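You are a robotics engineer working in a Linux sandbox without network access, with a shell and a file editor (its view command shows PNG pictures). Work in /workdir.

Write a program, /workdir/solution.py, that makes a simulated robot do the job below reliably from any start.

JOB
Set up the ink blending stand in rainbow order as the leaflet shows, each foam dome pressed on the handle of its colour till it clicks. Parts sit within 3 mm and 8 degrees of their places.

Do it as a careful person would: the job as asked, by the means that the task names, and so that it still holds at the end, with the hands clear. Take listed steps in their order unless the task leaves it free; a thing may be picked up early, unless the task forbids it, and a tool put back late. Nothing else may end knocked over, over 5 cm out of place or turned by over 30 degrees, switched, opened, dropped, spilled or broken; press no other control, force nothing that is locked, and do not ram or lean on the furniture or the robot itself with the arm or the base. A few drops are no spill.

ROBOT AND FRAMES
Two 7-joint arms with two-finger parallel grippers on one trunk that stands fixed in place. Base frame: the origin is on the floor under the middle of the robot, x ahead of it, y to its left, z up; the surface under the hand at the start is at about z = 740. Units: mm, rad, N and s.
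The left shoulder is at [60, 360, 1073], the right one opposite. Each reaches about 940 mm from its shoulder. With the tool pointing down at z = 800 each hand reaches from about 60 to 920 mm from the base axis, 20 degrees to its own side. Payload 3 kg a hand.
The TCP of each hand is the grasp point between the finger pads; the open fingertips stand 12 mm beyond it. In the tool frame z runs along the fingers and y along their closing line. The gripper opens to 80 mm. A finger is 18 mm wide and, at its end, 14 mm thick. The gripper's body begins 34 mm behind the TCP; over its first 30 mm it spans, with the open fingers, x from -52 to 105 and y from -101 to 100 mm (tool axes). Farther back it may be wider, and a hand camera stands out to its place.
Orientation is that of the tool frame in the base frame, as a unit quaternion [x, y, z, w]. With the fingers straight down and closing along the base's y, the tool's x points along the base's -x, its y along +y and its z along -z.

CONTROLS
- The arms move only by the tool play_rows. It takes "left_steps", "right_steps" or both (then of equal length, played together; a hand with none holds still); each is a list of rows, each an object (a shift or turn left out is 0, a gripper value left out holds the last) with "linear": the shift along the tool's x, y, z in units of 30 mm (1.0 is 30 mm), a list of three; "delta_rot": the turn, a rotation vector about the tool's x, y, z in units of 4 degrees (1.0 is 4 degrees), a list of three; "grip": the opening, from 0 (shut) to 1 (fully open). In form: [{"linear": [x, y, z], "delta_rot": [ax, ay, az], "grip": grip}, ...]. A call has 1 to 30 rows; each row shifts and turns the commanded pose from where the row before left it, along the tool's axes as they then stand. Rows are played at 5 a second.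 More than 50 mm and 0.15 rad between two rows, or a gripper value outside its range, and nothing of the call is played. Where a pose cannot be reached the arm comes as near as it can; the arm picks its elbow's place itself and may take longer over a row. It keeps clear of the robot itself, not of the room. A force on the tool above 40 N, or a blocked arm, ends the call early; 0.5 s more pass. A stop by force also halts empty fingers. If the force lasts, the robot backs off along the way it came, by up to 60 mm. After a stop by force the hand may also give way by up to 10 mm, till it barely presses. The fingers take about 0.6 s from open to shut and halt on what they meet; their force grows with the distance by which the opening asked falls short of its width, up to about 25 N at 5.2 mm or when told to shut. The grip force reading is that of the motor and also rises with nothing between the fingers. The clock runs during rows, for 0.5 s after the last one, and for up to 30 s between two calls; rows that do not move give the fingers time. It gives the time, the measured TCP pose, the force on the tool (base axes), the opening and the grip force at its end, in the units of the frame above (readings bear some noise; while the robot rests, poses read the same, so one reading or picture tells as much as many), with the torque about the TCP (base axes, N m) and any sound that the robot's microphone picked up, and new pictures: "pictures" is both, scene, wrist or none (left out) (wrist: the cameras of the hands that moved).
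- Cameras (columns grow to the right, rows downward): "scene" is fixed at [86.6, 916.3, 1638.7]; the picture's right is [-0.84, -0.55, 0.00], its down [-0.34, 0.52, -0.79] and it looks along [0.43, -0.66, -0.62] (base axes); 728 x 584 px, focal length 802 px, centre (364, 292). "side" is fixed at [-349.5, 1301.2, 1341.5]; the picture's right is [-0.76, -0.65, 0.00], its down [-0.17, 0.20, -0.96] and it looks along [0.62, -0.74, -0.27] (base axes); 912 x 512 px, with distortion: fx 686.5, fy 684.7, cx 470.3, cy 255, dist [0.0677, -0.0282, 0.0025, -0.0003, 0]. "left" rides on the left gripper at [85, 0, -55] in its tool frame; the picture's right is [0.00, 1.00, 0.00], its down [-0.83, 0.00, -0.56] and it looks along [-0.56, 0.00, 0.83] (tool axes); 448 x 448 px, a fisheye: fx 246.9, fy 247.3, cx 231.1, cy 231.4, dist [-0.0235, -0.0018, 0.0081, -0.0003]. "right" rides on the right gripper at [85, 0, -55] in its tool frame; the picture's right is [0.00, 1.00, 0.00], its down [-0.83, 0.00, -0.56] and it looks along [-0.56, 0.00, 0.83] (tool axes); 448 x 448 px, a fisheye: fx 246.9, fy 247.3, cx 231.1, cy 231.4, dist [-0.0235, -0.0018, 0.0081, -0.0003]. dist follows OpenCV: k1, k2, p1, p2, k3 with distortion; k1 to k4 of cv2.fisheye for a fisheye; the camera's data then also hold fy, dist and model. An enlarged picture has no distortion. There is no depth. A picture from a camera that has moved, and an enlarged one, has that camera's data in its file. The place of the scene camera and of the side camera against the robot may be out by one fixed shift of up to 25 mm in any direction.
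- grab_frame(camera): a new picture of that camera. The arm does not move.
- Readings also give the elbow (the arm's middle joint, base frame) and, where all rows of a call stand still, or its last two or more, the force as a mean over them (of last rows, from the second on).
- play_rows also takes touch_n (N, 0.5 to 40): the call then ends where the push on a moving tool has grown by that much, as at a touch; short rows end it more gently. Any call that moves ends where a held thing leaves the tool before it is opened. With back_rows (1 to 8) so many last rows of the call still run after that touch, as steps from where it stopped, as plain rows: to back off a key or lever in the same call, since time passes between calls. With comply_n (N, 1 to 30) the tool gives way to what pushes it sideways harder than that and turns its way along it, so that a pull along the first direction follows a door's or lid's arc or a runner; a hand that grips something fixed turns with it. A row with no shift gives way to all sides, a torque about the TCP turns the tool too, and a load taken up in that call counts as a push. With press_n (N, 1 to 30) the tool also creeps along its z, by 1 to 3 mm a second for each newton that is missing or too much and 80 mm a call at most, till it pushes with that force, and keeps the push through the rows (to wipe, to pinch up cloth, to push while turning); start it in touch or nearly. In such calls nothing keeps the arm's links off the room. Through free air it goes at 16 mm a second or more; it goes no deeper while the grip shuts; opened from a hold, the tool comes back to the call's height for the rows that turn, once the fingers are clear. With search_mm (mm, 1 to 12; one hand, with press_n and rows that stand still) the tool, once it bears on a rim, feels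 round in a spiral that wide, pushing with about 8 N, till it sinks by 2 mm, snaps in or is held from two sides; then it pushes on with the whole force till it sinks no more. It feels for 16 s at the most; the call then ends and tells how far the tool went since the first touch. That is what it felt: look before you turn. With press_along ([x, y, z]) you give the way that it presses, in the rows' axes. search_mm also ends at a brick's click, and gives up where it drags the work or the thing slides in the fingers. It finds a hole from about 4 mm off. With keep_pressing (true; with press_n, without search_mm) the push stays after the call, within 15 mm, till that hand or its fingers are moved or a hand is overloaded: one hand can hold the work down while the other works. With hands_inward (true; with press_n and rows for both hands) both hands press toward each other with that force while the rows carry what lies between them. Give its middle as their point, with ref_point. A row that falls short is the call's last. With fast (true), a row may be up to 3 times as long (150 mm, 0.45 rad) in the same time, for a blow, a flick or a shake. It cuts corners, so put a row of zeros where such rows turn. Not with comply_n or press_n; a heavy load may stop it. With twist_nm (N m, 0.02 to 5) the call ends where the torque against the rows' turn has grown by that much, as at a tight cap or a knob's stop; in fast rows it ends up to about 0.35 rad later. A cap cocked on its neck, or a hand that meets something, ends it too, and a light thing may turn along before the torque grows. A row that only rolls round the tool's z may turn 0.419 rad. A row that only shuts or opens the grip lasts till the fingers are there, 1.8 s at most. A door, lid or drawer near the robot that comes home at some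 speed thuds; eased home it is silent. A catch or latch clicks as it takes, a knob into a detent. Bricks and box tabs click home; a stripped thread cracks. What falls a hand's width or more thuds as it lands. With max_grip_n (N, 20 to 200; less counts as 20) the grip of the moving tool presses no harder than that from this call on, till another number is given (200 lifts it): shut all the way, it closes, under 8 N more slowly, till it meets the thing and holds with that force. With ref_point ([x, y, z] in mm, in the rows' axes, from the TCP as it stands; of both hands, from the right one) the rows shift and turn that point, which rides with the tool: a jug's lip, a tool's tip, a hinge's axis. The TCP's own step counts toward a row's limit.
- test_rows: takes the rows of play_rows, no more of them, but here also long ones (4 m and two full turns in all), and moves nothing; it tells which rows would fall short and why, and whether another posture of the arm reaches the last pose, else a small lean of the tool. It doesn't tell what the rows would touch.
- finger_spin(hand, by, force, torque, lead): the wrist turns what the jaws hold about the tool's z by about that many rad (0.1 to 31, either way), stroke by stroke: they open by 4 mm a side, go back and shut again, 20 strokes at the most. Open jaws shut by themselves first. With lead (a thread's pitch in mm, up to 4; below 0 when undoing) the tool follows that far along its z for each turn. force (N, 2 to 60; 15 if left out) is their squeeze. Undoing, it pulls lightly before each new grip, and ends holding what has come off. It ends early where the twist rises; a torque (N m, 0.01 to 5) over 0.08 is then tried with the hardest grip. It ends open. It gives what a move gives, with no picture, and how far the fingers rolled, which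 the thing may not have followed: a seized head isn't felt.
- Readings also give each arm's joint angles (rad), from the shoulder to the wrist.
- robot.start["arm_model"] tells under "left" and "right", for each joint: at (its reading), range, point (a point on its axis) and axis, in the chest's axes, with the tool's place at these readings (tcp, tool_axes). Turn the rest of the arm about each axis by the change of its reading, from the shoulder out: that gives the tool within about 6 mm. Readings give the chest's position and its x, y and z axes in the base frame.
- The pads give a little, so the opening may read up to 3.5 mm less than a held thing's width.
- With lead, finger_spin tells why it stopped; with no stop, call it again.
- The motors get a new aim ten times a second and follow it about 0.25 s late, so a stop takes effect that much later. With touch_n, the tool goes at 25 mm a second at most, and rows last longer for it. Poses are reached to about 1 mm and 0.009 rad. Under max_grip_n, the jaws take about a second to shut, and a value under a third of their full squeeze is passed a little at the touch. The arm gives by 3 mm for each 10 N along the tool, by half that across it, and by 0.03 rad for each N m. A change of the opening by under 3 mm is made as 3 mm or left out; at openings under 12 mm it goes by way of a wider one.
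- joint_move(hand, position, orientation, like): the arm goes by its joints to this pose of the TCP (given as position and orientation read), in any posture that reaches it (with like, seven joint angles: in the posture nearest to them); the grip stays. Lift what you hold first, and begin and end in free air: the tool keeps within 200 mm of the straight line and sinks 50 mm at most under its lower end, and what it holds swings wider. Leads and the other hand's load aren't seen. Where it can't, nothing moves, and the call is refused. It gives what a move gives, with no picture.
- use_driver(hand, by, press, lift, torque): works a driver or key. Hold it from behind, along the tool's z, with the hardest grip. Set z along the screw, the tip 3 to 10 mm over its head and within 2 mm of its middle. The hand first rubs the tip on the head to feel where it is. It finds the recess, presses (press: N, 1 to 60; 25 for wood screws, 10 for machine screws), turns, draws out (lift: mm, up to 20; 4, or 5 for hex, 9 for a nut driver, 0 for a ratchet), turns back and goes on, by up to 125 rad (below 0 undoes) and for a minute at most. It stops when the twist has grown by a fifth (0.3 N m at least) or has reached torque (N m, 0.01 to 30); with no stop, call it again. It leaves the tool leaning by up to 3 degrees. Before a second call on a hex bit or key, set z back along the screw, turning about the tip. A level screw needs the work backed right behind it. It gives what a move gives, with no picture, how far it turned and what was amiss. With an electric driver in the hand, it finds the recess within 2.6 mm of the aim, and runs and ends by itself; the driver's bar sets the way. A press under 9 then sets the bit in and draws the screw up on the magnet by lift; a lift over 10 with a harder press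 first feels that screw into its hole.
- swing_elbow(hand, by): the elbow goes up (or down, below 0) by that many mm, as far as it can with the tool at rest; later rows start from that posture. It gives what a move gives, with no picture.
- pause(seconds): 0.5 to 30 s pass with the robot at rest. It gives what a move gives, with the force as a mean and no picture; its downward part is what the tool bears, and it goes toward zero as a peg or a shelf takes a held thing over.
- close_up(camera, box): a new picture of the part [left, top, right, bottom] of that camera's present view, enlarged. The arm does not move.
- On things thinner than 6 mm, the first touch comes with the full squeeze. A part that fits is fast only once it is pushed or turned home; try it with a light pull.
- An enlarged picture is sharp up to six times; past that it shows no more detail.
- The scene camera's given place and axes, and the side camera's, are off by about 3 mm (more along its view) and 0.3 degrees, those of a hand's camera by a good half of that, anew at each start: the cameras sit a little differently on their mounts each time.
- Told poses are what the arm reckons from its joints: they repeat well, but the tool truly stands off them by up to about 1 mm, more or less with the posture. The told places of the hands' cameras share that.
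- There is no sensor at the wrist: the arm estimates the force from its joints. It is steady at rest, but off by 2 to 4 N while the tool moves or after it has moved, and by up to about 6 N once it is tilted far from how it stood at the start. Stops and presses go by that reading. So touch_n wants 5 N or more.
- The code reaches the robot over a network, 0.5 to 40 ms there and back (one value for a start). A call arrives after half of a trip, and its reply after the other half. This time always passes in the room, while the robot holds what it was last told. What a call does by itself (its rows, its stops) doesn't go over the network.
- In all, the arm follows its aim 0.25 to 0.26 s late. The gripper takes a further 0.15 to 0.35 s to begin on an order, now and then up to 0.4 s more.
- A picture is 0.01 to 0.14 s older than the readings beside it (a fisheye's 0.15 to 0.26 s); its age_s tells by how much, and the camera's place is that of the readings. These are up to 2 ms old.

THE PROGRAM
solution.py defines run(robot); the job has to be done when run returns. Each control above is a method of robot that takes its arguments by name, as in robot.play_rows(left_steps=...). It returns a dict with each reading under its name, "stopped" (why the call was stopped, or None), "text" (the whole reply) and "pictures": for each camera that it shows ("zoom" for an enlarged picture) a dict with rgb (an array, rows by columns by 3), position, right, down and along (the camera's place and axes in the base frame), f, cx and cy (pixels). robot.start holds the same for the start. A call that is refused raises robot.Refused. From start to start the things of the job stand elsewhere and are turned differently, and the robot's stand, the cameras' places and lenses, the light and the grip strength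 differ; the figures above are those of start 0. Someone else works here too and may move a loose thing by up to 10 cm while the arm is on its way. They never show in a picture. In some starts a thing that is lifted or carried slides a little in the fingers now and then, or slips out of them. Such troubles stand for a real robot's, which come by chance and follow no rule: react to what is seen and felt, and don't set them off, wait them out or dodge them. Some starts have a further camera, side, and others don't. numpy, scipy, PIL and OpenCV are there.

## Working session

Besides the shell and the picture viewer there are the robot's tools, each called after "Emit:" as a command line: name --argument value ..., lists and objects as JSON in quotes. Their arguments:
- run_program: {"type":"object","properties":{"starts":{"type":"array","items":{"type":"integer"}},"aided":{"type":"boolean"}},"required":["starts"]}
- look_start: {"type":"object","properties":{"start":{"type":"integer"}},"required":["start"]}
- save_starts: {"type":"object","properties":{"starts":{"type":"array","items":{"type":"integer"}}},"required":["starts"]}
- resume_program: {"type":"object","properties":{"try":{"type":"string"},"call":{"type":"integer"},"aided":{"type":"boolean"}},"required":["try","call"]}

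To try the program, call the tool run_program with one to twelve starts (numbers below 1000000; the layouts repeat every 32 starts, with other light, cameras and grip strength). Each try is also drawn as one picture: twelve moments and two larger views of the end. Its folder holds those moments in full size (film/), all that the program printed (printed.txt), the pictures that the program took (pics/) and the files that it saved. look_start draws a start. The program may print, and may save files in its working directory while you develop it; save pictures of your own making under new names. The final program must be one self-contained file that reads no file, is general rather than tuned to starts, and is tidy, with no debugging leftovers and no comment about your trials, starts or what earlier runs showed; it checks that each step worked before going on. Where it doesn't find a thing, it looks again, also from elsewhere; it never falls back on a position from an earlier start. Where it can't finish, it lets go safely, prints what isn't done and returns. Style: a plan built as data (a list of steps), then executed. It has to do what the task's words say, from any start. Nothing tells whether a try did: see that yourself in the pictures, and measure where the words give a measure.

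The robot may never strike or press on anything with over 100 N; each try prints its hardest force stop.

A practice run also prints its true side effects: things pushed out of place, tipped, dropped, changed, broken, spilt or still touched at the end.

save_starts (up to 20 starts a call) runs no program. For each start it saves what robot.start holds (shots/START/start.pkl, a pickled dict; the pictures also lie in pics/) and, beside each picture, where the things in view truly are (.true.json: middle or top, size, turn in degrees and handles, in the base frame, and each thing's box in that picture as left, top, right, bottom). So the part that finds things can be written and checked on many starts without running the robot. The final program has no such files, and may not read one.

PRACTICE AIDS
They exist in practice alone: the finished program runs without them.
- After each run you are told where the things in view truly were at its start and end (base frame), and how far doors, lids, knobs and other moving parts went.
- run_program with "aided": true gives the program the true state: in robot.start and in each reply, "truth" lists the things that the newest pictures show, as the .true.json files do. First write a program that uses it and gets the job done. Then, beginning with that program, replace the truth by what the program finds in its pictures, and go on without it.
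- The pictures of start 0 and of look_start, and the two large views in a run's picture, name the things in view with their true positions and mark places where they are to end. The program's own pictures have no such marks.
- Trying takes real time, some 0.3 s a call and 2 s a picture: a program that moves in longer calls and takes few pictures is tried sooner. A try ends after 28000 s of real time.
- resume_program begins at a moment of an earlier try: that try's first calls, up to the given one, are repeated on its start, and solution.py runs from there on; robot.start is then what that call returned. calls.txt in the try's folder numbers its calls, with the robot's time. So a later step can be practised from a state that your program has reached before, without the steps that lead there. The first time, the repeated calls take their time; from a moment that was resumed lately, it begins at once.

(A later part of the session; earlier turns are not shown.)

Emit:
run_program --starts '[2,4,6,3,0,9]'

```text
start 2: the program ran to its end; ended at 167 s after 119 calls; force stops 0; side effects: none; picture: runs/012_start2/film.png
truly, at the start (base frame, mm): blending stand middle [573.0, -84.0, 754.0], turned -10.0 degrees; blending ink middle [702.0, -255.0, 752.0], turned -128.0 degrees; blending handle middle [605.0, 109.0, 783.0], turned 110.0 degrees; blending ink middle [673.0, -522.0, 761.0], turned -90.0 degrees; blending handle middle [793.0, 302.0, 774.0], turned 151.0 degrees; blending ink middle [559.0, -559.0, 761.0], turned -136.0 degrees; blending handle middle [677.0, 238.0, 783.0], turned -90.0 degrees; blending ink middle [688.0, -380.0, 761.0], turned -91.0 degrees; blending handle middle [740.0, 21.0, 754.0], turned -168.0 degrees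; blending ink middle [726.0, -582.0, 757.0], turned 51.0 degrees; blending handle middle [622.0, 168.0, 783.0], turned -107.0 degrees; blending ink middle [673.0, -450.0, 761.0], turned -92.0 degrees; blending handle middle [907.0, 166.0, 774.0], turned -89.0 degrees; foam dome middle [599.0, -456.0, 760.0], turned -8.0 degrees; foam dome middle [653.0, 295.0, 757.0], turned 71.0 degrees; foam dome middle [520.0, -465.0, 751.0], turned -123.0 degrees
truly, at the end (base frame, mm): blending stand middle [573.0, -84.0, 754.0], turned -10.0 degrees; blending ink middle [702.0, -255.0, 752.0], turned -128.0 degrees; blending handle middle [450.0, -28.0, 782.0], turned 107.0 degrees; blending ink middle [673.0, -522.0, 761.0], turned -90.0 degrees; blending handle middle [793.0, 302.0, 774.0], turned 151.0 degrees; blending ink middle [559.0, -559.0, 761.0], turned -136.0 degrees; blending handle middle [677.0, 238.0, 783.0], turned -90.0 degrees; blending ink middle [688.0, -380.0, 761.0], turned -91.0 degrees; blending handle middle [740.0, 21.0, 754.0], turned -168.0 degrees; blending ink middle [726.0, -582.0, 757.0], turned 51.0 degrees; blending handle middle [622.0, 168.0, 783.0], turned -107.0 degrees; blending ink middle [673.0, -450.0, 761.0], turned -92.0 degrees; blending handle middle [907.0, 166.0, 774.0], turned -89.0 degrees; foam dome middle [482.0, -40.0, 783.0], turned 80.0 degrees; foam dome middle [653.0, 295.0, 757.0], turned 71.0 degrees; foam dome middle [520.0, -465.0, 751.0], turned -123.0 degrees
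, -0.1, 9.3]
      press 5 [0.2, 0.6, 8.4] [0.6, 2.8, 7.9] 30.1 44.1
      press 3.5 [1.1, 1.8, 8.3] [0.5, 0.2, 17.6] 30.1 43.9
      press 2 [1.4, 1.2, 7.6] [-1.0, 1.1, 31.0] 30.1 43.8
    in seat [1.4, 1.2, 7.6] F [-1.0, 1.1, 31.0] click False w 30.1
Setback: the right arm did not get there: out of reach
red dome t 92.2 real 177
    grasp right c0.4 [453.0, -28.0, 832.0] tilt 0 roll -110 bend 26 o43 direct
    seen red dome [451.2, -27.8, 799.4] tilt 16.0 sup 0.83 moved 18.4
    grasp right c2.2 [448.0, -26.0, 813.0] tilt 16 roll -125 bend 14 o43 direct
    seen red dome [450.5, -27.5, 794.1] tilt 6.2 sup 0.71 moved 5.4
    grasp left c1.5 [451.0, -27.0, 809.0] tilt 0 roll 19 bend 27 o43 direct
    seen red dome [451.5, -27.4, 794.6] tilt 5.4 sup 0.7 moved 1.1
    grasp left c1.1 [452.0, -27.0, 809.0] tilt 0 roll 18 bend 27 o43 direct
    seen red dome [451.6, -27.5, 791.3] tilt 1.7 sup 0.71 moved 3.3
    at grasp [0.8, -0.1, 1.9]
    shut 30.8 43.6
    hold [6.5, -0.9, 10.9] axis [-4.7, 2.9] was [0.4, -1.1, 16.5] sup 0.72 w 30.4
    place left c5.9 [454.0, -34.0, 822.0] tilt 5 roll 24 bend 21 o0
    stand [0.4, -0.3, -0.8] sup 0.71
    place left c5.1 [454.0, -34.0, 821.0] tilt 5 roll 24 bend 21 o0
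    hold [8.2, -0.3, 10.3] axis [-7.2, 2.5] was [6.5, -0.9, 10.9] sup 0.71 w 30.4
    handle [[3.5, 3.9, 0.2], [-0.6, -1.3, 61.8]] sup 0.05
Setback: the red handle cannot be made out
    place None
    place None
Setback: there is no place for the red dome as it is held
    place None
    place None
Setback: there is no place for the red dome as it is held
    ! t 132.8 stopped in row 7 (left hand): the force on the tool changed by as much as was asked {} [2.5, 0.7, 0.3]
red dome t 135.6 real 256
    grasp right c0.7 [451.0, -22.0, 830.0] tilt 7 roll -26 bend 26 o43 direct
    seen red dome [450.4, -28.3, 799.3] tilt 18.3 sup 0.82 moved 18.0
    grasp left c6.2 [448.0, -32.0, 813.0] tilt 18 roll 28 bend 36 o43 direct
    seen red dome [450.7, -27.9, 798.1] tilt 14.8 sup 0.75 moved 1.3
    grasp right c2.3 [448.0, -25.0, 812.0] tilt 14 roll 44 bend 23 o43 direct
    seen red dome [450.7, -27.9, 798.1] tilt 14.8 sup 0.0 moved 0.0
Setback: there is no way to take the red dome
red dome t 167.4 real 296
Setback: there is no way to take the red dome
Not done: red ink, orange ink, yellow ink, green ink, blue ink, purple ink, orange handle, yellow handle, green handle, blue handle, purple handle, red dome, orange dome, yellow dome, green dome, blue dome, purple dome

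start 4: the program ran to its end; ended at 234 s after 192 calls; force stops 0; side effects: none; picture: runs/012_start4/film.png
truly, at the start (base frame, mm): blending stand middle [595.0, -233.0, 754.0], turned -25.0 degrees; blending ink middle [761.0, -485.0, 761.0], turned 134.0 degrees; blending handle middle [664.0, 5.0, 783.0], turned -93.0 degrees; blending ink middle [712.0, -614.0, 761.0], turned -153.0 degrees; blending handle middle [855.0, 14.0, 774.0], turned 90.0 degrees; blending ink middle [723.0, -723.0, 752.0], turned 69.0 degrees; blending handle middle [671.0, 140.0, 783.0], turned -93.0 degrees; blending ink middle [643.0, -456.0, 761.0], turned 149.0 degrees; blending handle middle [706.0, 239.0, 774.0], turned -54.0 degrees; blending ink middle [785.0, -404.0, 752.0], turned 17.0 degrees; blending handle middle [624.0, 147.0, 783.0], turned 88.0 degrees; blending ink middle [619.0, -553.0, 761.0], turned -70.0 degrees; blending handle middle [763.0, 166.0, 783.0], turned 30.0 degrees; foam dome middle [544.0, -448.0, 757.0], turned -75.0 degrees; foam dome middle [540.0, 176.0, 757.0], turned -9.0 degrees; foam dome middle [548.0, -537.0, 758.0], turned -12.0 degrees
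truly, at the end (base frame, mm): blending stand middle [595.0, -233.0, 754.0], turned -25.0 degrees; blending ink middle [761.0, -485.0, 761.0], turned 134.0 degrees; blending handle middle [492.0, -147.0, 782.0], turned -102.0 degrees; blending ink middle [712.0, -614.0, 761.0], turned -153.0 degrees; blending handle middle [855.0, 14.0, 774.0], turned 90.0 degrees; blending ink middle [723.0, -723.0, 752.0], turned 69.0 degrees; blending handle middle [671.0, 140.0, 783.0], turned -93.0 degrees; blending ink middle [643.0, -456.0, 761.0], turned 149.0 degrees; blending handle middle [706.0, 239.0, 774.0], turned -54.0 degrees; blending ink middle [785.0, -404.0, 752.0], turned 17.0 degrees; blending handle middle [624.0, 147.0, 783.0], turned 88.0 degrees; blending ink middle [619.0, -553.0, 761.0], turned -70.0 degrees; blending handle middle [763.0, 166.0, 783.0], turned 30.0 degrees; foam dome middle [494.0, -153.0, 825.0], turned -12.0 degrees; foam dome middle [540.0, 176.0, 757.0], turned -9.0 degrees; foam dome middle [548.0, -537.0, 758.0], turned -12.0 degrees

    place right c5.3 [494.0, -145.0, 822.0] tilt 2 roll -19 bend 19 o0
    hold [1.9, 0.2, 12.4] axis [-2.3, -0.5] was [2.2, 0.1, 12.7] sup 0.84 w 30.7
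    handle [[-0.1, -0.5, 0.7], [0.7, 0.6, 62.7]] sup 0.72
    place right c5.3 [494.0, -145.0, 822.0] tilt 2 roll -17 bend 19 o0
    hold [2.0, 0.0, 12.5] axis [-2.4, -0.5] was [1.9, 0.2, 12.4] sup 0.85 w 30.7
    handle [[0.1, -0.6, 0.7], [0.7, 0.5, 62.7]] sup 0.76
    place right c5.2 [493.0, -145.0, 822.0] tilt 2 roll -15 bend 19 o0
    over rim [0.1, 0.1, 9.2]
      press 5 [0.8, 0.9, 8.8] [-3.0, 0.5, 9.2] 30.7 23.9
      press 3.5 [0.8, 1.0, 8.1] [-3.3, 1.4, 17.6] 30.7 24.2
      press 2 [1.3, 1.3, 5.0] [-2.0, 2.9, 23.5] 30.8 23.7
      press 0.5 [0.6, -0.1, 0.2] [0.0, 2.3, 22.0] 30.9 24.3
      press -1 [0.7, -0.0, -0.0] [0.0, 2.3, 25.0] 30.8 24.1
      press -2.5 [0.3, -0.0, -0.1] [0.5, 2.1, 29.0] 30.8 24.4
    in seat [0.3, -0.0, -0.1] F [0.5, 2.1, 29.0] click False w 30.8
Setback: the right arm did not get there: out of reach
red dome t 193.9 real 364
    grasp left c0.1 [493.0, -146.0, 824.0] tilt 0 roll 24 bend 41 o43 direct
    seen red dome [492.2, -146.7, 811.8] tilt 0.7 sup 1.0 moved 2.6
    grasp left c0.1 [492.0, -147.0, 826.0] tilt 0 roll 23 bend 41 o43 direct
    seen red dome [492.0, -146.9, 811.6] tilt 0.4 sup 1.0 moved 0.3
    at grasp [0.4, 0.1, 0.9]
    shut 30.9 23.3
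    hold [1.4, -0.2, 14.4] axis [-1.8, -0.2] was [0.1, -0.4, 15.5] sup 0.84 w 30.9
    place left c0.2 [493.0, -147.0, 824.0] tilt 1 roll 24 bend 38 o0
    stand [0.3, -1.4, -0.2] sup 0.7
    place left c0.1 [494.0, -148.0, 824.0] tilt 1 roll 24 bend 38 o0
    hold [1.6, 0.2, 14.9] axis [-1.7, -0.3] was [1.4, -0.2, 14.4] sup 0.86 w 30.9
    handle [[-0.6, 0.1, 0.4], [0.2, -0.6, 62.4]] sup 0.73
    place left c0.1 [493.0, -149.0, 824.0] tilt 1 roll 24 bend 38 o0
    over rim [-0.1, 0.1, 9.6]
      press 5 [0.7, -0.9, 8.3] [-0.4, 0.7, 6.1] 30.9 23.7
      press 3.5 [0.6, -0.4, 5.1] [2.3, -0.9, 10.3] 30.9 23.9
      press 2 [0.7, -1.1, 5.2] [1.7, -0.8, 14.3] 30.9 24.0
      press 0.5 [0.8, -0.6, 5.1] [1.5, -1.0, 22.2] 30.9 23.4
      press -1 [0.8, -1.6, 4.2] [2.4, -1.0, 29.8] 30.9 24.2
    in seat [0.8, -1.6, 4.2] F [2.4, -1.0, 29.8] click False w 30.9
Setback: the left arm did not get there: out of reach
Not done: red ink, orange ink, yellow ink, green ink, blue ink, purple ink, orange handle, yellow handle, green handle, blue handle, purple handle, red dome, orange dome, yellow dome, green dome, blue dome, purple dome

start 6: the program ran to its end; ended at 214 s after 156 calls; force stops 0; side effects: none; picture: runs/012_start6/film.png
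truly, at the start (base frame, mm): blending stand middle [623.0, -102.0, 754.0], turned 12.0 degrees; blending ink middle [839.0, -500.0, 757.0], turned 85.0 degrees; blending handle middle [741.0, 173.0, 783.0], turned -85.0 degrees; blending ink middle [723.0, -472.0, 761.0], turned -90.0 degrees; blending handle middle [694.0, 387.0, 754.0], turned -28.0 degrees; blending ink middle [699.0, -586.0, 752.0], turned -18.0 degrees; blending handle middle [729.0, 308.0, 783.0], turned -85.0 degrees; blending ink middle [697.0, -312.0, 761.0], turned -132.0 degrees; blending handle middle [858.0, 346.0, 754.0], turned 131.0 degrees; blending ink middle [549.0, -511.0, 752.0], turned 113.0 degrees; blending handle middle [735.0, 240.0, 783.0], turned -85.0 degrees; blending ink middle [722.0, -378.0, 761.0], turned -47.0 degrees; blending handle middle [827.0, 261.0, 783.0], turned -148.0 degrees; foam dome middle [592.0, -432.0, 756.0], turned -97.0 degrees; foam dome middle [798.0, 44.0, 751.0], turned -139.0 degrees; foam dome middle [630.0, -338.0, 760.0], turned 58.0 degrees
truly, at the end (base frame, mm): blending stand middle [623.0, -102.0, 754.0], turned 12.0 degrees; blending ink middle [839.0, -500.0, 757.0], turned 85.0 degrees; blending handle middle [501.0, -136.0, 777.0], turned -152.0 degrees; blending ink middle [723.0, -472.0, 761.0], turned -90.0 degrees; blending handle middle [694.0, 387.0, 754.0], turned -28.0 degrees; blending ink middle [699.0, -586.0, 752.0], turned -18.0 degrees; blending handle middle [729.0, 308.0, 783.0], turned -85.0 degrees; blending ink middle [697.0, -312.0, 761.0], turned -132.0 degrees; blending handle middle [858.0, 346.0, 754.0], turned 131.0 degrees; blending ink middle [549.0, -511.0, 752.0], turned 113.0 degrees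; blending handle middle [735.0, 240.0, 783.0], turned -85.0 degrees; blending ink middle [722.0, -378.0, 761.0], turned -47.0 degrees; blending handle middle [827.0, 261.0, 783.0], turned -148.0 degrees; foam dome middle [525.0, -167.0, 773.0], turned 45.0 degrees; foam dome middle [798.0, 44.0, 751.0], turned -139.0 degrees; foam dome middle [630.0, -338.0, 760.0], turned 58.0 degrees
4.0, 756.0] tilt 0 roll 30 bend 12 o43 direct
    seen red dome [376.2, 14.7, 741.6] tilt 0.4 sup 1.0 moved 0.4
    at grasp [-0.3, -0.3, -0.6]
    shut 25.0 9.0
    hold [1.1, -0.3, 13.8] axis [-0.1, -0.1] was [0.1, 0.2, 14.4] sup 0.83 w 25.0
    place left c0.2 [489.0, -97.0, 825.0] tilt 0 roll 28 bend 36 o0
    stand [0.1, 0.2, 0.1] sup 0.86
    place left c0.1 [489.0, -98.0, 825.0] tilt 0 roll 28 bend 36 o0
    hold [1.1, 0.1, 13.8] axis [-0.1, -0.1] was [1.1, -0.3, 13.8] sup 0.83 w 25.0
    handle [[-0.2, 1.3, -0.8], [-0.2, 0.0, 61.2]] sup 0.69
    place left c4.1 [489.0, -98.0, 825.0] tilt 0 roll 27 bend 36 o0
    over rim [-0.0, 0.3, 9.9]
      press 5 [-0.0, -0.6, 6.3] [1.3, 2.1, 3.9] 30.9 27.8
      press 3.5 [-0.5, 0.3, 2.1] [1.6, -0.5, 3.7] 30.9 27.8
      press 2 [0.8, 0.2, 2.4] [1.0, -0.5, 3.4] 30.9 27.7
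      press 0.5 [-0.3, -0.1, 2.0] [1.3, 1.2, 5.5] 30.9 27.8
    ! t 172.9  {'heard': 'snap'} [-1.9, 1.9, 8.6]
      press -1 [-0.0, -0.5, 1.1] [-1.9, 1.9, 8.6] 30.9 28.2
      press -2.5 [0.1, -0.5, 1.0] [-1.8, 2.4, 13.3] 30.9 27.9
      press -4 [1.2, -0.8, 0.8] [-2.7, 3.7, 21.3] 30.9 27.6
      press -5.5 [1.2, -0.9, -1.0] [-1.3, 2.6, 30.8] 30.9 27.6
    in seat [1.2, -0.9, -1.0] F [-1.3, 2.6, 30.8] click False w 30.9
Setback: the left arm did not get there: out of reach
red dome t 183.1 real 350
    grasp left c0.2 [490.0, -98.0, 824.0] tilt 0 roll 29 bend 36 o43 direct
    seen red dome [488.8, -96.6, 812.2] tilt 0.2 sup 1.0 moved 2.9
    grasp left c0.1 [489.0, -97.0, 827.0] tilt 0 roll 28 bend 36 o43 direct
    seen red dome [488.9, -96.1, 811.8] tilt 0.0 sup 1.0 moved 0.6
    at grasp [0.7, 0.6, 0.2]
    shut 30.9 26.8
    hold [1.4, 0.0, 13.8] axis [-0.9, 0.9] was [-0.2, -1.1, 14.8] sup 0.84 w 30.9
    place left c4.3 [489.0, -98.0, 825.0] tilt 1 roll 25 bend 35 o0
    stand [-0.2, -0.2, 0.0] sup 0.87
    place left c4.0 [489.0, -98.0, 825.0] tilt 1 roll 26 bend 35 o0
    hold [1.3, -0.1, 14.0] axis [-0.8, 0.5] was [1.4, 0.0, 13.8] sup 0.84 w 30.9
    handle [[-1.8, 0.1, 0.9], [2.0, -0.7, 62.7]] sup 0.09
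Setback: the red handle cannot be made out
    place left c0.1 [376.0, -229.0, 754.0] tilt 0 roll 26 bend 34 o0
Setback: the left arm did not get there: out of reach
Setback: the left arm did not get there: out of reach
Not done: red ink, orange ink, yellow ink, green ink, blue ink, purple ink, orange handle, yellow handle, green handle, blue handle, purple handle, red dome, orange dome, yellow dome, green dome, blue dome, purple dome

start 3: the program ran to its end; ended at 219 s after 164 calls; force stops 4, the hardest at 106 N; side effects: none; picture: runs/012_start3/film.png
truly, at the start (base frame, mm): blending stand middle [625.0, -90.0, 754.0], turned -90.0 degrees; blending ink middle [740.0, -483.0, 761.0], turned -83.0 degrees; blending handle middle [677.0, 152.0, 783.0], turned -90.0 degrees; blending ink middle [650.0, -458.0, 761.0], turned 101.0 degrees; blending handle middle [511.0, 26.0, 774.0], turned 18.0 degrees; blending ink middle [867.0, -338.0, 752.0], turned 40.0 degrees; blending handle middle [677.0, 288.0, 783.0], turned -90.0 degrees; blending ink middle [673.0, -328.0, 761.0], turned -97.0 degrees; blending handle middle [959.0, 272.0, 774.0], turned 139.0 degrees; blending ink middle [509.0, -202.0, 752.0], turned -11.0 degrees; blending handle middle [620.0, 159.0, 783.0], turned -62.0 degrees; blending ink middle [609.0, -388.0, 761.0], turned 35.0 degrees; blending handle middle [481.0, 322.0, 774.0], turned 49.0 degrees; foam dome middle [526.0, -384.0, 751.0], turned 150.0 degrees; foam dome middle [756.0, 26.0, 751.0], turned 16.0 degrees; foam dome middle [548.0, -294.0, 758.0], turned 131.0 degrees
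truly, at the end (base frame, mm): blending stand middle [626.0, -89.0, 754.0], turned -90.0 degrees; blending ink middle [740.0, -483.0, 761.0], turned -83.0 degrees; blending handle middle [662.0, 40.0, 782.0], turned -96.0 degrees; blending ink middle [650.0, -458.0, 761.0], turned 101.0 degrees; blending handle middle [511.0, 26.0, 774.0], turned 18.0 degrees; blending ink middle [867.0, -338.0, 752.0], turned 40.0 degrees; blending handle middle [677.0, 288.0, 783.0], turned -90.0 degrees; blending ink middle [673.0, -328.0, 761.0], turned -97.0 degrees; blending handle middle [959.0, 272.0, 774.0], turned 139.0 degrees; blending ink middle [509.0, -202.0, 752.0], turned -11.0 degrees; blending handle middle [620.0, 159.0, 783.0], turned -62.0 degrees; blending ink middle [609.0, -388.0, 761.0], turned 35.0 degrees; blending handle middle [481.0, 322.0, 774.0], turned 49.0 degrees; foam dome middle [662.0, 40.0, 822.0], turned -172.0 degrees; foam dome middle [756.0, 26.0, 751.0], turned 16.0 degrees; foam dome middle [548.0, -294.0, 758.0], turned 131.0 degrees
.4, 0.3, -0.3]
    ! t 186.8  {'stops so far': '4, the hardest at 106 N'} [0.3, 0.6, -0.6]
red dome t 186.8 real 384
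    grasp left c0.2 [662.0, 41.0, 824.0] tilt 1 roll 17 bend 45 o43 direct
    ! t 188.6  {'stops so far': '4, the hardest at 106 N'} [0.2, 0.2, -1.4]
    seen red dome [660.5, 41.1, 809.5] tilt 1.2 sup 1.0 moved 1.3
    grasp left c0.2 [661.0, 41.0, 824.0] tilt 0 roll 16 bend 42 o43 direct
    ! t 190.5  {'stops so far': '4, the hardest at 106 N'} [1.4, 1.6, -0.7]
    seen red dome [660.8, 41.2, 809.0] tilt 1.0 sup 0.98 moved 0.6
    ! t 191.7  {'stops so far': '4, the hardest at 106 N'} [1.3, 0.4, -0.5]
    ! t 194.0  {'stops so far': '4, the hardest at 106 N'} [-0.4, 0.0, 0.2]
    at grasp [0.6, -0.2, -0.1]
    ! t 195.1  {'stops so far': '4, the hardest at 106 N'} [0.5, 0.1, 0.5]
    shut 30.7 20.9
    ! t 197.2  {'stops so far': '4, the hardest at 106 N'} [-0.7, -1.1, -1.3]
    hold [1.4, -0.4, 14.1] axis [-1.6, 0.1] was [0.0, -0.3, 14.8] sup 0.81 w 30.7
    place left c0.7 [662.0, 41.0, 821.0] tilt 1 roll 22 bend 40 o0
    ! t 199.3  {'stops so far': '4, the hardest at 106 N'} [0.5, -0.1, 0.1]
    stand [0.8, -0.6, -0.2] sup 0.74
    place left c0.0 [662.0, 41.0, 821.0] tilt 1 roll 22 bend 40 o0
    ! t 200.9  {'stops so far': '4, the hardest at 106 N'} [-0.4, 0.1, -0.2]
    hold [1.6, -0.1, 14.2] axis [-1.6, -0.1] was [1.4, -0.4, 14.1] sup 0.79 w 30.7
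    handle [[-0.8, -1.6, 0.1], [-0.2, 4.5, 61.8]] sup 0.06
Setback: the red handle cannot be made out
    ! t 202.3  {'stops so far': '4, the hardest at 106 N'} [0.0, -0.7, -0.8]
    place left c0.4 [449.0, 131.0, 754.0] tilt 1 roll 27 bend 8 o0
    ! t 207.2  {'stops so far': '4, the hardest at 106 N'} [0.5, -0.9, 20.5]
Setback: the left arm did not get there: out of reach
    ! t 208.8  {'stops so far': '4, the hardest at 106 N'} [-0.2, 1.3, -2.1]
Setback: the left arm did not get there: out of reach
    ! t 209.9  {'stops so far': '4, the hardest at 106 N'} [0.7, 1.5, 0.1]
    ! t 213.0  {'stops so far': '4, the hardest at 106 N'} [1.9, 0.9, -0.4]
    ! t 215.7  {'stops so far': '4, the hardest at 106 N'} [1.4, 0.3, -0.3]
    ! t 216.9  {'stops so far': '4, the hardest at 106 N'} [1.2, 0.4, 0.1]
    ! t 218.6  {'stops so far': '4, the hardest at 106 N'} [1.4, 0.1, 0.0]
Not done: red ink, orange ink, yellow ink, green ink, blue ink, purple ink, orange handle, yellow handle, green handle, blue handle, purple handle, red dome, orange dome, yellow dome, green dome, blue dome, purple dome

start 0: the program ran to its end; ended at 310 s after 249 calls; force stops 0; side effects: none; picture: runs/012_start0/film.png
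truly, at the start (base frame, mm): blending stand middle [571.0, -97.0, 754.0], turned 179.0 degrees; blending ink middle [870.0, -477.0, 752.0], turned -58.0 degrees; blending handle middle [625.0, 225.0, 783.0], turned -137.0 degrees; blending ink middle [615.0, -428.0, 761.0], turned -30.0 degrees; blending handle middle [777.0, 415.0, 774.0], turned 91.0 degrees; blending ink middle [536.0, -543.0, 752.0], turned -32.0 degrees; blending handle middle [677.0, 288.0, 783.0], turned -90.0 degrees; blending ink middle [696.0, -473.0, 761.0], turned 165.0 degrees; blending handle middle [669.0, 54.0, 774.0], turned -89.0 degrees; blending ink middle [541.0, -213.0, 752.0], turned -135.0 degrees; blending handle middle [677.0, 220.0, 783.0], turned -90.0 degrees; blending ink middle [714.0, -342.0, 761.0], turned 18.0 degrees; blending handle middle [664.0, 360.0, 774.0], turned -112.0 degrees; foam dome middle [525.0, -364.0, 751.0], turned 83.0 degrees; foam dome middle [863.0, 249.0, 751.0], turned 28.0 degrees; foam dome middle [600.0, -332.0, 760.0], turned -90.0 degrees
truly, at the end (base frame, mm): blending stand middle [571.0, -97.0, 754.0], turned 179.0 degrees; blending ink middle [870.0, -477.0, 752.0], turned -58.0 degrees; blending handle middle [613.0, -241.0, 754.0], turned 175.0 degrees; blending ink middle [615.0, -428.0, 761.0], turned -30.0 degrees; blending handle middle [777.0, 415.0, 774.0], turned 91.0 degrees; blending ink middle [536.0, -543.0, 752.0], turned -32.0 degrees; blending handle middle [677.0, 288.0, 783.0], turned -90.0 degrees; blending ink middle [696.0, -473.0, 761.0], turned 165.0 degrees; blending handle middle [669.0, 54.0, 774.0], turned -89.0 degrees; blending ink middle [540.0, -213.0, 752.0], turned -134.0 degrees; blending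 handle middle [677.0, 220.0, 783.0], turned -90.0 degrees; blending ink middle [714.0, -342.0, 761.0], turned 18.0 degrees; blending handle middle [664.0, 360.0, 774.0], turned -112.0 degrees; foam dome middle [425.0, 87.0, 751.0], turned 149.0 degrees; foam dome middle [863.0, 249.0, 751.0], turned 28.0 degrees; foam dome middle [600.0, -332.0, 760.0], turned -90.0 degrees
annot be made out
    place right c0.3 [424.0, 85.0, 754.0] tilt 1 roll -23 bend 22 o0
    hold [1.5, -0.1, 13.2] axis [-1.1, -0.4] was [1.5, -0.3, 13.1] sup 0.78 w 26.2
red dome t 247.1 real 434
    grasp right c1.2 [424.0, 84.0, 755.0] tilt 0 roll -21 bend 24 o43 direct
    seen red dome [424.5, 85.1, 740.2] tilt 0.5 sup 1.0 moved 1.2
    grasp right c1.1 [425.0, 85.0, 755.0] tilt 0 roll -22 bend 24 o43 direct
    seen red dome [424.7, 85.4, 739.7] tilt 0.5 sup 1.0 moved 0.6
    at grasp [0.2, 0.5, 0.2]
    ! t 258.8 stopped in row 1 (right hand): the held thing left the tool {} [-0.7, 0.0, 0.3]
    shut 25.9 6.0
    hold [2.3, -0.1, 13.4] axis [-1.8, 0.2] was [0.4, 0.1, 14.6] sup 0.82 w 25.9
    place right c0.3 [704.0, -128.0, 818.0] tilt 1 roll -20 bend 40 o0
    stand [0.2, 0.9, -0.5] sup 0.88
    place right c0.1 [705.0, -127.0, 817.0] tilt 1 roll -20 bend 40 o0
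    hold [2.5, -0.2, 13.2] axis [-2.1, -0.2] was [2.3, -0.1, 13.4] sup 0.8 w 25.9
    handle [[15.9, 11.4, 11.5], [24.0, 24.8, 71.5]] sup 0.0
Setback: the red handle cannot be made out
    place right c0.4 [424.0, 86.0, 754.0] tilt 2 roll -23 bend 21 o0
    hold [2.9, -0.7, 17.8] axis [-3.0, 4.3] was [2.5, -0.2, 13.2] sup 0.92 w 25.9
red dome t 280.6 real 497
    grasp right c1.6 [424.0, 84.0, 756.0] tilt 0 roll -21 bend 24 o43 direct
    seen red dome [423.7, 86.1, 740.4] tilt 0.0 sup 1.0 moved 2.4
    grasp right c1.2 [424.0, 86.0, 755.0] tilt 0 roll -19 bend 24 o43 direct
    seen red dome [424.1, 86.1, 740.2] tilt 0.3 sup 1.0 moved 0.5
    at grasp [0.0, 0.2, -0.1]
    ! t 289.3 stopped in row 1 (right hand): the held thing left the tool {} [-0.6, 0.0, 0.6]
    shut 22.4 18.3
    hold [2.4, -0.3, 13.2] axis [-2.5, -0.9] was [0.1, 0.3, 14.6] sup 0.82 w 22.4
    place right c0.2 [704.0, -126.0, 817.0] tilt 2 roll -18 bend 38 o0
    stand [-0.3, -0.2, 0.1] sup 0.89
    place right c0.1 [704.0, -126.0, 817.0] tilt 2 roll -18 bend 38 o0
    hold [3.1, -0.4, 13.1] axis [-3.1, -0.7] was [2.4, -0.3, 13.2] sup 0.84 w 22.4
    handle [[16.4, 7.8, 10.4], [22.3, 24.7, 69.7]] sup 0.0
Setback: the red handle cannot be made out
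    place right c0.5 [424.0, 86.0, 754.0] tilt 3 roll -18 bend 19 o0
    hold [3.0, 0.2, 13.2] axis [-3.1, -0.7] was [3.1, -0.4, 13.1] sup 0.9 w 22.4
Not done: red ink, orange ink, yellow ink, green ink, blue ink, purple ink, red handle, orange handle, yellow handle, green handle, blue handle, purple handle, red dome, orange dome, yellow dome, green dome, blue dome, purple dome

start 9: the program ran to its end; ended at 244 s after 201 calls; force stops 0; side effects: none; picture: runs/012_start9/film.png
truly, at the start (base frame, mm): blending stand middle [615.0, -187.0, 754.0], turned -88.0 degrees; blending ink middle [691.0, -670.0, 752.0], turned -161.0 degrees; blending handle middle [612.0, 127.0, 783.0], turned -60.0 degrees; blending ink middle [718.0, -552.0, 761.0], turned -37.0 degrees; blending handle middle [864.0, 270.0, 774.0], turned -139.0 degrees; blending ink middle [768.0, -401.0, 761.0], turned -143.0 degrees; blending handle middle [677.0, 188.0, 783.0], turned -90.0 degrees; blending ink middle [631.0, -449.0, 761.0], turned 177.0 degrees; blending handle middle [742.0, -29.0, 754.0], turned 167.0 degrees; blending ink middle [833.0, -578.0, 752.0], turned -178.0 degrees; blending handle middle [631.0, 31.0, 783.0], turned -108.0 degrees; blending ink middle [692.0, -485.0, 761.0], turned -59.0 degrees; blending handle middle [710.0, 285.0, 774.0], turned -57.0 degrees; foam dome middle [563.0, -558.0, 760.0], turned 171.0 degrees; foam dome middle [530.0, 237.0, 751.0], turned 93.0 degrees; foam dome middle [567.0, -398.0, 760.0], turned 53.0 degrees
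truly, at the end (base frame, mm): blending stand middle [615.0, -187.0, 754.0], turned -88.0 degrees; blending ink middle [691.0, -670.0, 752.0], turned -161.0 degrees; blending handle middle [644.0, -56.0, 782.0], turned -78.0 degrees; blending ink middle [718.0, -552.0, 761.0], turned -37.0 degrees; blending handle middle [864.0, 270.0, 774.0], turned -139.0 degrees; blending ink middle [768.0, -401.0, 761.0], turned -143.0 degrees; blending handle middle [677.0, 188.0, 783.0], turned -90.0 degrees; blending ink middle [631.0, -449.0, 761.0], turned 177.0 degrees; blending handle middle [742.0, -29.0, 754.0], turned 167.0 degrees; blending ink middle [833.0, -578.0, 752.0], turned -178.0 degrees; blending handle middle [631.0, 31.0, 783.0], turned -108.0 degrees; blending ink middle [692.0, -485.0, 761.0], turned -59.0 degrees; blending handle middle [710.0, 285.0, 774.0], turned -57.0 degrees; foam dome middle [644.0, -55.0, 823.0], turned -121.0 degrees; foam dome middle [530.0, 237.0, 751.0], turned 93.0 degrees; foam dome middle [567.0, -398.0, 760.0], turned 53.0 degrees
e [[-1.1, -1.0, 0.8], [-0.2, -0.9, 62.7]] sup 0.74
    place left c5.2 [644.0, -58.0, 822.0] tilt 2 roll 25 bend 44 o0
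    over rim [0.1, 0.0, 9.4]
      press 5 [1.4, -1.0, 8.9] [-0.3, 0.6, 7.3] 30.4 22.9
      press 3.5 [0.3, 0.1, 8.3] [0.5, -0.8, 13.2] 30.7 23.8
      press 2 [1.3, -1.4, 5.3] [-0.4, -1.8, 18.6] 30.7 24.1
      press 0.5 [0.9, -1.4, 5.2] [2.7, -2.4, 25.3] 30.7 23.5
      press -1 [1.0, -1.3, 4.8] [1.7, -4.6, 31.9] 30.7 24.0
    in seat [1.0, -1.3, 4.8] F [1.7, -4.6, 31.9] click False w 30.7
Setback: the left arm did not get there: out of reach
red dome t 191.2 real 347
    grasp right c0.1 [644.0, -57.0, 829.0] tilt 0 roll -25 bend 40 o43 direct
    seen red dome [645.2, -58.5, 815.6] tilt 20.5 sup 1.0 moved 2.1
    grasp right c1.3 [648.0, -63.0, 829.0] tilt 20 roll -7 bend 47 o43 direct
    seen red dome [645.4, -58.6, 815.5] tilt 20.4 sup 1.0 moved 0.3
    grasp right c0.7 [648.0, -63.0, 829.0] tilt 20 roll -4 bend 47 o43 direct
    seen red dome [645.0, -58.6, 815.3] tilt 20.4 sup 0.98 moved 0.5
    grasp right c0.7 [648.0, -63.0, 829.0] tilt 20 roll 0 bend 47 o43 direct
    seen red dome [645.5, -58.8, 815.2] tilt 20.2 sup 1.0 moved 0.6
    grasp right c0.5 [648.0, -63.0, 829.0] tilt 20 roll 0 bend 47 o43 direct
    seen red dome [645.3, -58.6, 815.4] tilt 20.3 sup 1.0 moved 0.3
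    at grasp [0.1, -0.6, -0.3]
    shut 30.9 26.7
    hold [1.1, 0.1, 13.8] axis [-0.8, 0.4] was [-0.6, 0.2, 14.4] sup 0.87 w 30.9
    place right c4.9 [643.0, -55.0, 823.0] tilt 0 roll 4 bend 39 o0
    stand [1.2, 0.9, 1.4] sup 0.97
    place right c4.0 [644.0, -54.0, 824.0] tilt 0 roll 5 bend 40 o0
    hold [1.1, 0.0, 13.4] axis [-0.9, 0.4] was [1.1, 0.1, 13.8] sup 0.88 w 30.9
    handle [[0.4, -0.7, 0.0], [-0.3, -0.5, 62.0]] sup 0.72
    place right c4.2 [644.0, -54.0, 823.0] tilt 0 roll 7 bend 39 o0
    over rim [-0.6, -0.3, 9.7]
      press 5 [1.1, 0.5, 8.6] [-3.2, 0.2, 7.6] 30.9 26.7
      press 3.5 [0.8, 0.6, 7.0] [-2.9, -0.7, 13.5] 30.9 26.4
      press 2 [0.5, 0.6, 4.5] [-3.0, 0.4, 15.3] 30.9 26.6
      press 0.5 [0.9, 0.7, 4.4] [-4.1, 1.0, 21.0] 30.9 26.8
      press -1 [1.4, 0.8, 4.1] [-4.9, 0.0, 29.5] 30.9 26.9
    in seat [1.4, 0.8, 4.1] F [-4.9, 0.0, 29.5] click False w 30.9
Setback: the right arm did not get there: out of reach
Not done: red ink, orange ink, yellow ink, green ink, blue ink, purple ink, orange handle, yellow handle, green handle, blue handle, purple handle, red dome, orange dome, yellow dome, green dome, blue dome, purple dome
```

```bash
cd /workdir && sed -e "s/'stops so far': '[^']*'//" runs/012_start3/printed.txt | grep -v '! t [0-9.]*  {} ' | cut -c1-210 | head -120
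```

```text
ASK 22
red handle t 10.6 real 35
    grasp left c0.3 [676.0, 152.0, 808.0] tilt 0 roll 77 bend 37 o43 direct
    seen red handle [676.1, 152.4, 746.8] tilt 0.7 sup 0.84 moved 1.4
    grasp left c0.1 [676.0, 152.0, 807.0] tilt 0 roll 78 bend 37 o43 direct
    seen red handle [676.3, 152.3, 746.6] tilt 1.0 sup 0.8 moved 0.3
    at grasp [0.2, 0.2, -0.1]
    shut 31.0 23.7
    hold [-1.3, 0.6, 59.7] axis [-0.9, -0.6] was [-0.4, 0.3, 59.6] sup 0.88 w 31.0
    place left c0.3 [657.0, 41.0, 806.0] tilt 1 roll 82 bend 39 o0
    stand [-1.1, -0.3, -0.6] sup 1.0
    place left c0.1 [656.0, 40.0, 805.0] tilt 1 roll 81 bend 39 o0
    hold [-0.5, 0.4, 58.7] axis [-0.7, -0.6] was [-1.3, 0.6, 59.7] sup 0.97 w 31.0
    stand [-0.2, 0.2, 0.5] sup 1.0
    place left c0.1 [657.0, 41.0, 805.0] tilt 0 roll 81 bend 39 o0
    over rim [-0.3, -0.3, 23.1]
    in seat [0.2, -0.0, 0.9] F [-0.9, 0.5, 3.1] click False w 31.0
    stand [-0.3, 0.2, -0.2] sup 1.0
    result True [-0.1, -0.1, -0.2] tilt 1.1 sup 0.73
red dome t 52.0 real 99
    grasp right c7.2 [526.0, -386.0, 759.0] tilt 8 roll -55 bend 11 o43
    seen red dome [526.2, -384.2, 741.6] tilt 0.7 sup 1.0 moved 1.3
    grasp right c0.8 [526.0, -384.0, 756.0] tilt 0 roll -43 bend 12 o43 direct
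    seen red dome [526.2, -384.0, 741.7] tilt 0.3 sup 1.0 moved 0.2
    at grasp [0.1, 0.7, 0.6]
    shut 24.8 10.7
    hold [2.2, 0.4, 14.5] axis [-1.9, -0.3] was [0.1, -0.7, 15.2] sup 0.86 w 24.8
    place right c0.4 [661.0, 41.0, 822.0] tilt 1 roll -47 bend 45 o0
    stand [1.7, -0.6, 2.9] sup 1.0
    place right c0.1 [662.0, 41.0, 825.0] tilt 1 roll -46 bend 45 o0
    hold [2.1, 0.5, 14.6] axis [-1.5, -0.6] was [2.2, 0.4, 14.5] sup 0.9 w 24.8
    handle [[-0.2, -0.3, -1.1], [-0.9, 0.6, 60.9]] sup 0.74
    place right c0.1 [661.0, 42.0, 824.0] tilt 1 roll -46 bend 46 o0
    over rim [0.0, -0.0, 9.7]
      press 5 [0.7, 0.6, 9.4] [-1.6, 0.2, 7.9] 30.6 23.8
      press 3.5 [1.4, 0.8, 7.3] [-0.5, 0.0, 11.7] 30.6 24.6
      press 2 [1.2, 0.9, 6.1] [1.0, 1.0, 16.6] 30.6 24.5
      press 0.5 [1.0, 1.1, 5.9] [2.3, 1.4, 25.6] 30.6 24.4
      press -1 [-1.5, -1.3, -7.1] [0.1, 0.0, 15.8] 31.4 23.7
    ! t 91.2  {'heard': 'snap'} [-0.5, -1.2, 4.7]
      press -2.5 [-2.1, -1.0, -10.7] [-0.5, -1.2, 4.7] 31.4 24.2
      press -4 [-0.5, -1.3, -8.9] [-0.5, 0.3, -3.0] 31.4 23.5
      press -5.5 [0.0, 0.2, -5.1] [-0.2, -2.6, -4.5] 31.4 24.4
      press -7 [0.4, -0.1, -6.7] [-0.7, -2.2, -1.3] 31.4 23.9
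      press -8.5 [-0.1, 0.2, -8.1] [1.9, -2.7, -1.4] 31.4 23.8
    in seat [-0.1, 0.2, -8.1] F [1.9, -2.7, -1.4] click False w 31.4
    stand [1.3, 0.7, 0.4] sup 1.0
    result False [0.8, -1.3, 1.8] tilt 0.3 sup 1.0
red dome t 100.7 real 199
    grasp left c0.3 [661.0, 41.0, 826.0] tilt 0 roll 21 bend 43 o43 direct
    seen red dome [660.4, 41.3, 809.5] tilt 1.3 sup 0.98 moved 2.3
    grasp left c0.3 [660.0, 41.0, 824.0] tilt 0 roll 16 bend 42 o43 direct
    seen red dome [660.9, 41.4, 808.9] tilt 1.0 sup 1.0 moved 0.8
    at grasp [-0.8, -0.1, -1.0]
    shut 31.0 21.6
    hold [0.5, -0.2, 13.5] axis [-1.9, -1.2] was [-0.2, 1.0, 14.1] sup 0.79 w 31.0
    place left c5.4 [663.0, 42.0, 823.0] tilt 2 roll 13 bend 41 o0
    stand [-1.1, -0.1, -2.9] sup 0.85
    place left c5.1 [662.0, 42.0, 820.0] tilt 2 roll 13 bend 41 o0
    hold [0.8, 0.1, 13.5] axis [-1.9, -1.1] was [0.5, -0.2, 13.5] sup 0.79 w 31.0
    handle [[1.5, -0.6, 0.3], [-0.5, 3.4, 62.1]] sup 0.07
Setback: the red handle cannot be made out
    place left c0.5 [448.0, 132.0, 754.0] tilt 2 roll 15 bend 9 o0
    ! t 131.4 stopped in row 14 (left hand): the force on the tool passed its limit at 53 N (the reading {} [1.6, 0.7, 0.2]
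Setback: the left arm did not get there: stopped in row 14 (left hand): the force on the tool passed its limit at 53 N (the readings are from after the stop); the commanded pose is now the measured one
    place left c0.4 [448.0, 132.0, 754.0] tilt 2 roll 15 bend 9 o0
    ! t 136.2 stopped in row 7 (left hand): the force on the tool passed its limit at 70 N (the readings {} [0.1, -0.2, -0.4]
Setback: the left arm did not get there: stopped in row 7 (left hand): the force on the tool passed its limit at 70 N (the readings are from after the stop); the commanded pose is now the measured one
red dome t 146.4 real 290
    grasp left c0.3 [661.0, 41.0, 825.0] tilt 1 roll 15 bend 43 o43 direct
    seen red dome [660.7, 41.1, 809.3] tilt 1.3 sup 1.0 moved 1.2
    grasp left c0.1 [661.0, 41.0, 824.0] tilt 0 roll 15 bend 42 o43 direct
    seen red dome [661.0, 41.2, 809.1] tilt 1.0 sup 1.0 moved 0.4
    at grasp [0.6, -0.4, 0.3]
    shut 30.9 22.2
    hold [1.3, -0.0, 13.9] axis [-1.4, 0.2] was [0.6, -0.3, 14.7] sup 0.81 w 30.9
    place left c1.9 [662.0, 42.0, 821.0] tilt 1 roll 142 bend 43 o0
    stand [-0.9, 0.4, -0.0] sup 1.0
    place left c2.7 [661.0, 43.0, 821.0] tilt 1 roll 157 bend 43 o0
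    hold [1.6, 0.0, 14.0] axis [-1.6, -0.1] was [1.3, -0.0, 13.9] sup 0.87 w 30.9
    handle [[1.0, 2.4, -1.5], [-0.9, -1.2, 60.3]] sup 0.04
Setback: the red handle cannot be made out
    place left c0.9 [449.0, -83.0, 754.0] tilt 1 roll 120 bend 25 o0
    ! t 170.5 stopped in row 15 (left hand): the force on the tool passed its limit at 71 N (the reading {} [-0.5, 0.7, 2.7]
Setback: the left arm did not get there: stopped in row 15 (left hand): the force on the tool passed its limit at 71 N (the readings are from after the stop); the commanded pose is now the measured one
    place left c0.1 [449.0, -83.0, 754.0] tilt 1 roll 120 bend 25 o0
    ! t 175.1 stopped in row 6 (left hand): the force on the tool passed its limit at 106 N (the reading {} [-0.3, 1.6, 1.3]
Setback: the left arm did not get there: stopped in row 6 (left hand): the force on the tool passed its limit at 106 N (the readings are from after the stop); the commanded pose is now the measured one
red dome t 186.8 real 384
    grasp left c0.2 [662.0, 41.0, 824.0] tilt 1 roll 17 bend 45 o43 direct
    seen red dome [660.5, 41.1, 809.5] tilt 1.2 sup 1.0 moved 1.3
    grasp left c0.2 [661.0, 41.0, 824.0] tilt 0 roll 16 bend 42 o43 direct
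    seen red dome [660.8, 41.2, 809.0] tilt 1.0 sup 0.98 moved 0.6
    at grasp [0.6, -0.2, -0.1]
    shut 30.7 20.9
    hold [1.4, -0.4, 14.1] axis [-1.6, 0.1] was [0.0, -0.3, 14.8] sup 0.81 w 30.7
    place left c0.7 [662.0, 41.0, 821.0] tilt 1 roll 22 bend 40 o0
    stand [0.8, -0.6, -0.2] sup 0.74
    place left c0.0 [662.0, 41.0, 821.0] tilt 1 roll 22 bend 40 o0
    hold [1.6, -0.1, 14.2] axis [-1.6, -0.1] was [1.4, -0.4, 14.1] sup 0.79 w 30.7
    handle [[-0.8, -1.6, 0.1], [-0.2, 4.5, 61.8]] sup 0.06
Setback: the red handle cannot be made out
    place left c0.4 [449.0, 131.0, 754.0] tilt 1 roll 27 bend 8 o0
Setback: the left arm did not get there: out of reach
Setback: the left arm did not get there: out of reach
Not done: red ink, orange ink, yellow ink, green ink, blue ink, purple ink, orange handle, yellow handle, green handle, blue handle, purple handle, red dome, orange dome, yellow dome, green dome, blue dome, pur
```

```bash
cd /workdir && cut -c1-200 runs/012_start6/printed.txt | head -90
```

```text
ASK 22
red handle t 10.8 real 36
    grasp left c0.3 [742.0, 173.0, 810.0] tilt 0 roll 77 bend 45 o43 direct
    seen red handle [746.1, 174.0, 750.3] tilt 5.1 sup 0.86 moved 4.4
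    grasp left c0.5 [741.0, 172.0, 810.0] tilt 5 roll 78 bend 38 o43 direct
    seen red handle [741.2, 173.0, 750.0] tilt 0.2 sup 0.82 moved 5.0
    at grasp [-0.1, -0.1, -0.2]
    shut 30.8 29.8
    hold [5.4, -0.3, 61.8] axis [-5.3, -0.2] was [5.2, 0.1, 59.6] sup 0.86 w 30.7
    place left c0.5 [490.0, -96.0, 810.0] tilt 5 roll 81 bend 28 o0
    stand [-1.3, 0.2, 1.3] sup 0.98
    place left c0.1 [489.0, -96.0, 811.0] tilt 5 roll 81 bend 28 o0
    hold [6.9, 0.2, 58.8] axis [-4.1, -0.2] was [5.4, -0.3, 61.8] sup 1.0 w 30.7
    stand [0.6, -0.1, -0.4] sup 0.83
    place left c0.2 [493.0, -97.0, 808.0] tilt 4 roll 81 bend 30 o0
    hold [6.8, 0.0, 59.4] axis [-4.4, -0.1] was [6.9, 0.2, 58.8] sup 0.97 w 30.7
    stand [-0.8, 0.5, 0.3] sup 0.88
    place left c0.1 [491.0, -97.0, 809.0] tilt 4 roll 81 bend 29 o0
    over rim [-0.4, -0.4, 23.9]
    ! t 51.7 stopped in row 10 (left hand): the force on the tool changed by as much as was asked {} [2.3, 1.1, -0.3]
    in seat [0.8, -0.4, 2.4] F [2.3, 1.1, -0.3] click False w 30.7
    stand [-0.0, -0.1, 0.2] sup 0.81
    result True [-0.8, 0.2, -0.5] tilt 0.3 sup 0.74
red dome t 54.5 real 111
    grasp right c3.8 [592.0, -433.0, 760.0] tilt 18 roll -21 bend -8 o43 direct
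    seen red dome [597.4, -431.6, 746.8] tilt 31.3 sup 1.0 moved 2.6
    grasp right c7.4 [592.0, -432.0, 761.0] tilt 7 roll -20 bend 8 o43
    seen red dome [596.3, -432.8, 746.4] tilt 22.4 sup 1.0 moved 1.6
    grasp right c4.0 [591.0, -432.0, 760.0] tilt 22 roll -23 bend -14 o43 direct
    seen red dome [597.7, -431.6, 746.7] tilt 33.1 sup 1.0 moved 1.8
    grasp right c7.5 [592.0, -432.0, 763.0] tilt 4 roll -22 bend 14 o43
    seen red dome [598.6, -431.3, 746.8] tilt 37.2 sup 1.0 moved 1.0
    at grasp [0.0, 0.3, -0.8]
    shut 24.3 9.7
    hold [-9.8, 2.5, 14.5] axis [39.4, -12.1] was [-6.1, 0.0, 15.2] sup 0.82 w 24.3
    place None
    place None
Setback: there is no place for the red dome as it is held
    place None
    place None
Setback: there is no place for the red dome as it is held
    place None
    place None
Setback: there is no place for the red dome as it is held
red dome t 101.0 real 195
    grasp right c8.3 [595.0, -431.0, 763.0] tilt 0 roll -12 bend 21 o43
    seen red dome [597.7, -429.5, 748.2] tilt 35.4 sup 1.0 moved 4.2
    grasp right c7.2 [593.0, -432.0, 764.0] tilt 2 roll -16 bend 23 o43
    seen red dome [598.1, -429.6, 747.1] tilt 34.7 sup 0.98 moved 1.2
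    at grasp [-0.1, -0.2, 0.9]
    shut 24.4 9.2
    hold [-8.2, 2.7, 17.8] axis [41.1, -6.8] was [-5.9, -0.3, 17.6] sup 0.85 w 24.4
    place right c2.1 [499.0, 43.0, 759.0] tilt 46 roll -16 bend 90 o0
    hold [-2.1, -1.3, 18.5] axis [19.2, 11.6] was [-8.2, 2.7, 17.8] sup 0.94 w 24.4
Setback: the red dome has slid in the fingers
    place right c1.9 [378.0, 16.0, 761.0] tilt 21 roll -15 bend 47 o0
    hold [0.2, -1.2, 17.6] axis [14.6, 12.1] was [-2.1, -1.3, 18.5] sup 0.97 w 24.4
red dome t 136.8 real 267
    grasp left c0.3 [376.0, 12.0, 757.0] tilt 0 roll 29 bend 13 o43 direct
    seen red dome [376.3, 14.5, 741.9] tilt 0.5 sup 1.0 moved 2.7
    grasp left c0.1 [376.0, 14.0, 756.0] tilt 0 roll 30 bend 12 o43 direct
    seen red dome [376.2, 14.7, 741.6] tilt 0.4 sup 1.0 moved 0.4
    at grasp [-0.3, -0.3, -0.6]
    shut 25.0 9.0
    hold [1.1, -0.3, 13.8] axis [-0.1, -0.1] was [0.1, 0.2, 14.4] sup 0.83 w 25.0
    place left c0.2 [489.0, -97.0, 825.0] tilt 0 roll 28 bend 36 o0
    stand [0.1, 0.2, 0.1] sup 0.86
    place left c0.1 [489.0, -98.0, 825.0] tilt 0 roll 28 bend 36 o0
    hold [1.1, 0.1, 13.8] axis [-0.1, -0.1] was [1.1, -0.3, 13.8] sup 0.83 w 25.0
    handle [[-0.2, 1.3, -0.8], [-0.2, 0.0, 61.2]] sup 0.69
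    place left c4.1 [489.0, -98.0, 825.0] tilt 0 roll 27 bend 36 o0
    over rim [-0.0, 0.3, 9.9]
      press 5 [-0.0, -0.6, 6.3] [1.3, 2.1, 3.9] 30.9 27.8
      press 3.5 [-0.5, 0.3, 2.1] [1.6, -0.5, 3.7] 30.9 27.8
      press 2 [0.8, 0.2, 2.4] [1.0, -0.5, 3.4] 30.9 27.7
      press 0.5 [-0.3, -0.1, 2.0] [1.3, 1.2, 5.5] 30.9 27.8
    ! t 172.9  {'heard': 'snap'} [-1.9, 1.9, 8.6]
      press -1 [-0.0, -0.5, 1.1] [-1.9, 1.9, 8.6] 30.9 28.2
      press -2.5 [0.1, -0.5, 1.0] [-1.8, 2.4, 13.3] 30.9 27.9
      press -4 [1.2, -0.8, 0.8] [-2.7, 3.7, 21.3] 30.9 27.6
      press -5.5 [1.2, -0.9, -1.0] [-1.3, 2.6, 30.8] 30.9 27.6
    in seat [1.2, -0.9, -1.0] F [-1.3, 2.6, 30.8] click False w 30.9
Setback: the left arm did not get there: out of reach
red dome t 183.1 real 350
    grasp left c0.2 [490.0, -98.0, 824.0] tilt 0 roll 29 bend 36 o43 direct
    seen red dome [488.8, -96.6, 812.2] tilt 0.2 sup 1.0 moved 2.9
    grasp left c0.1 [489.0, -97.0, 827.0] tilt 0 roll 28 bend 36 o43 direct
    seen red dome [488.9, -96.1, 811.8] tilt 0.0 sup 1.0 moved 0.6
    at grasp [0.7, 0.6, 0.2]
    shut 30.9 26.8
```

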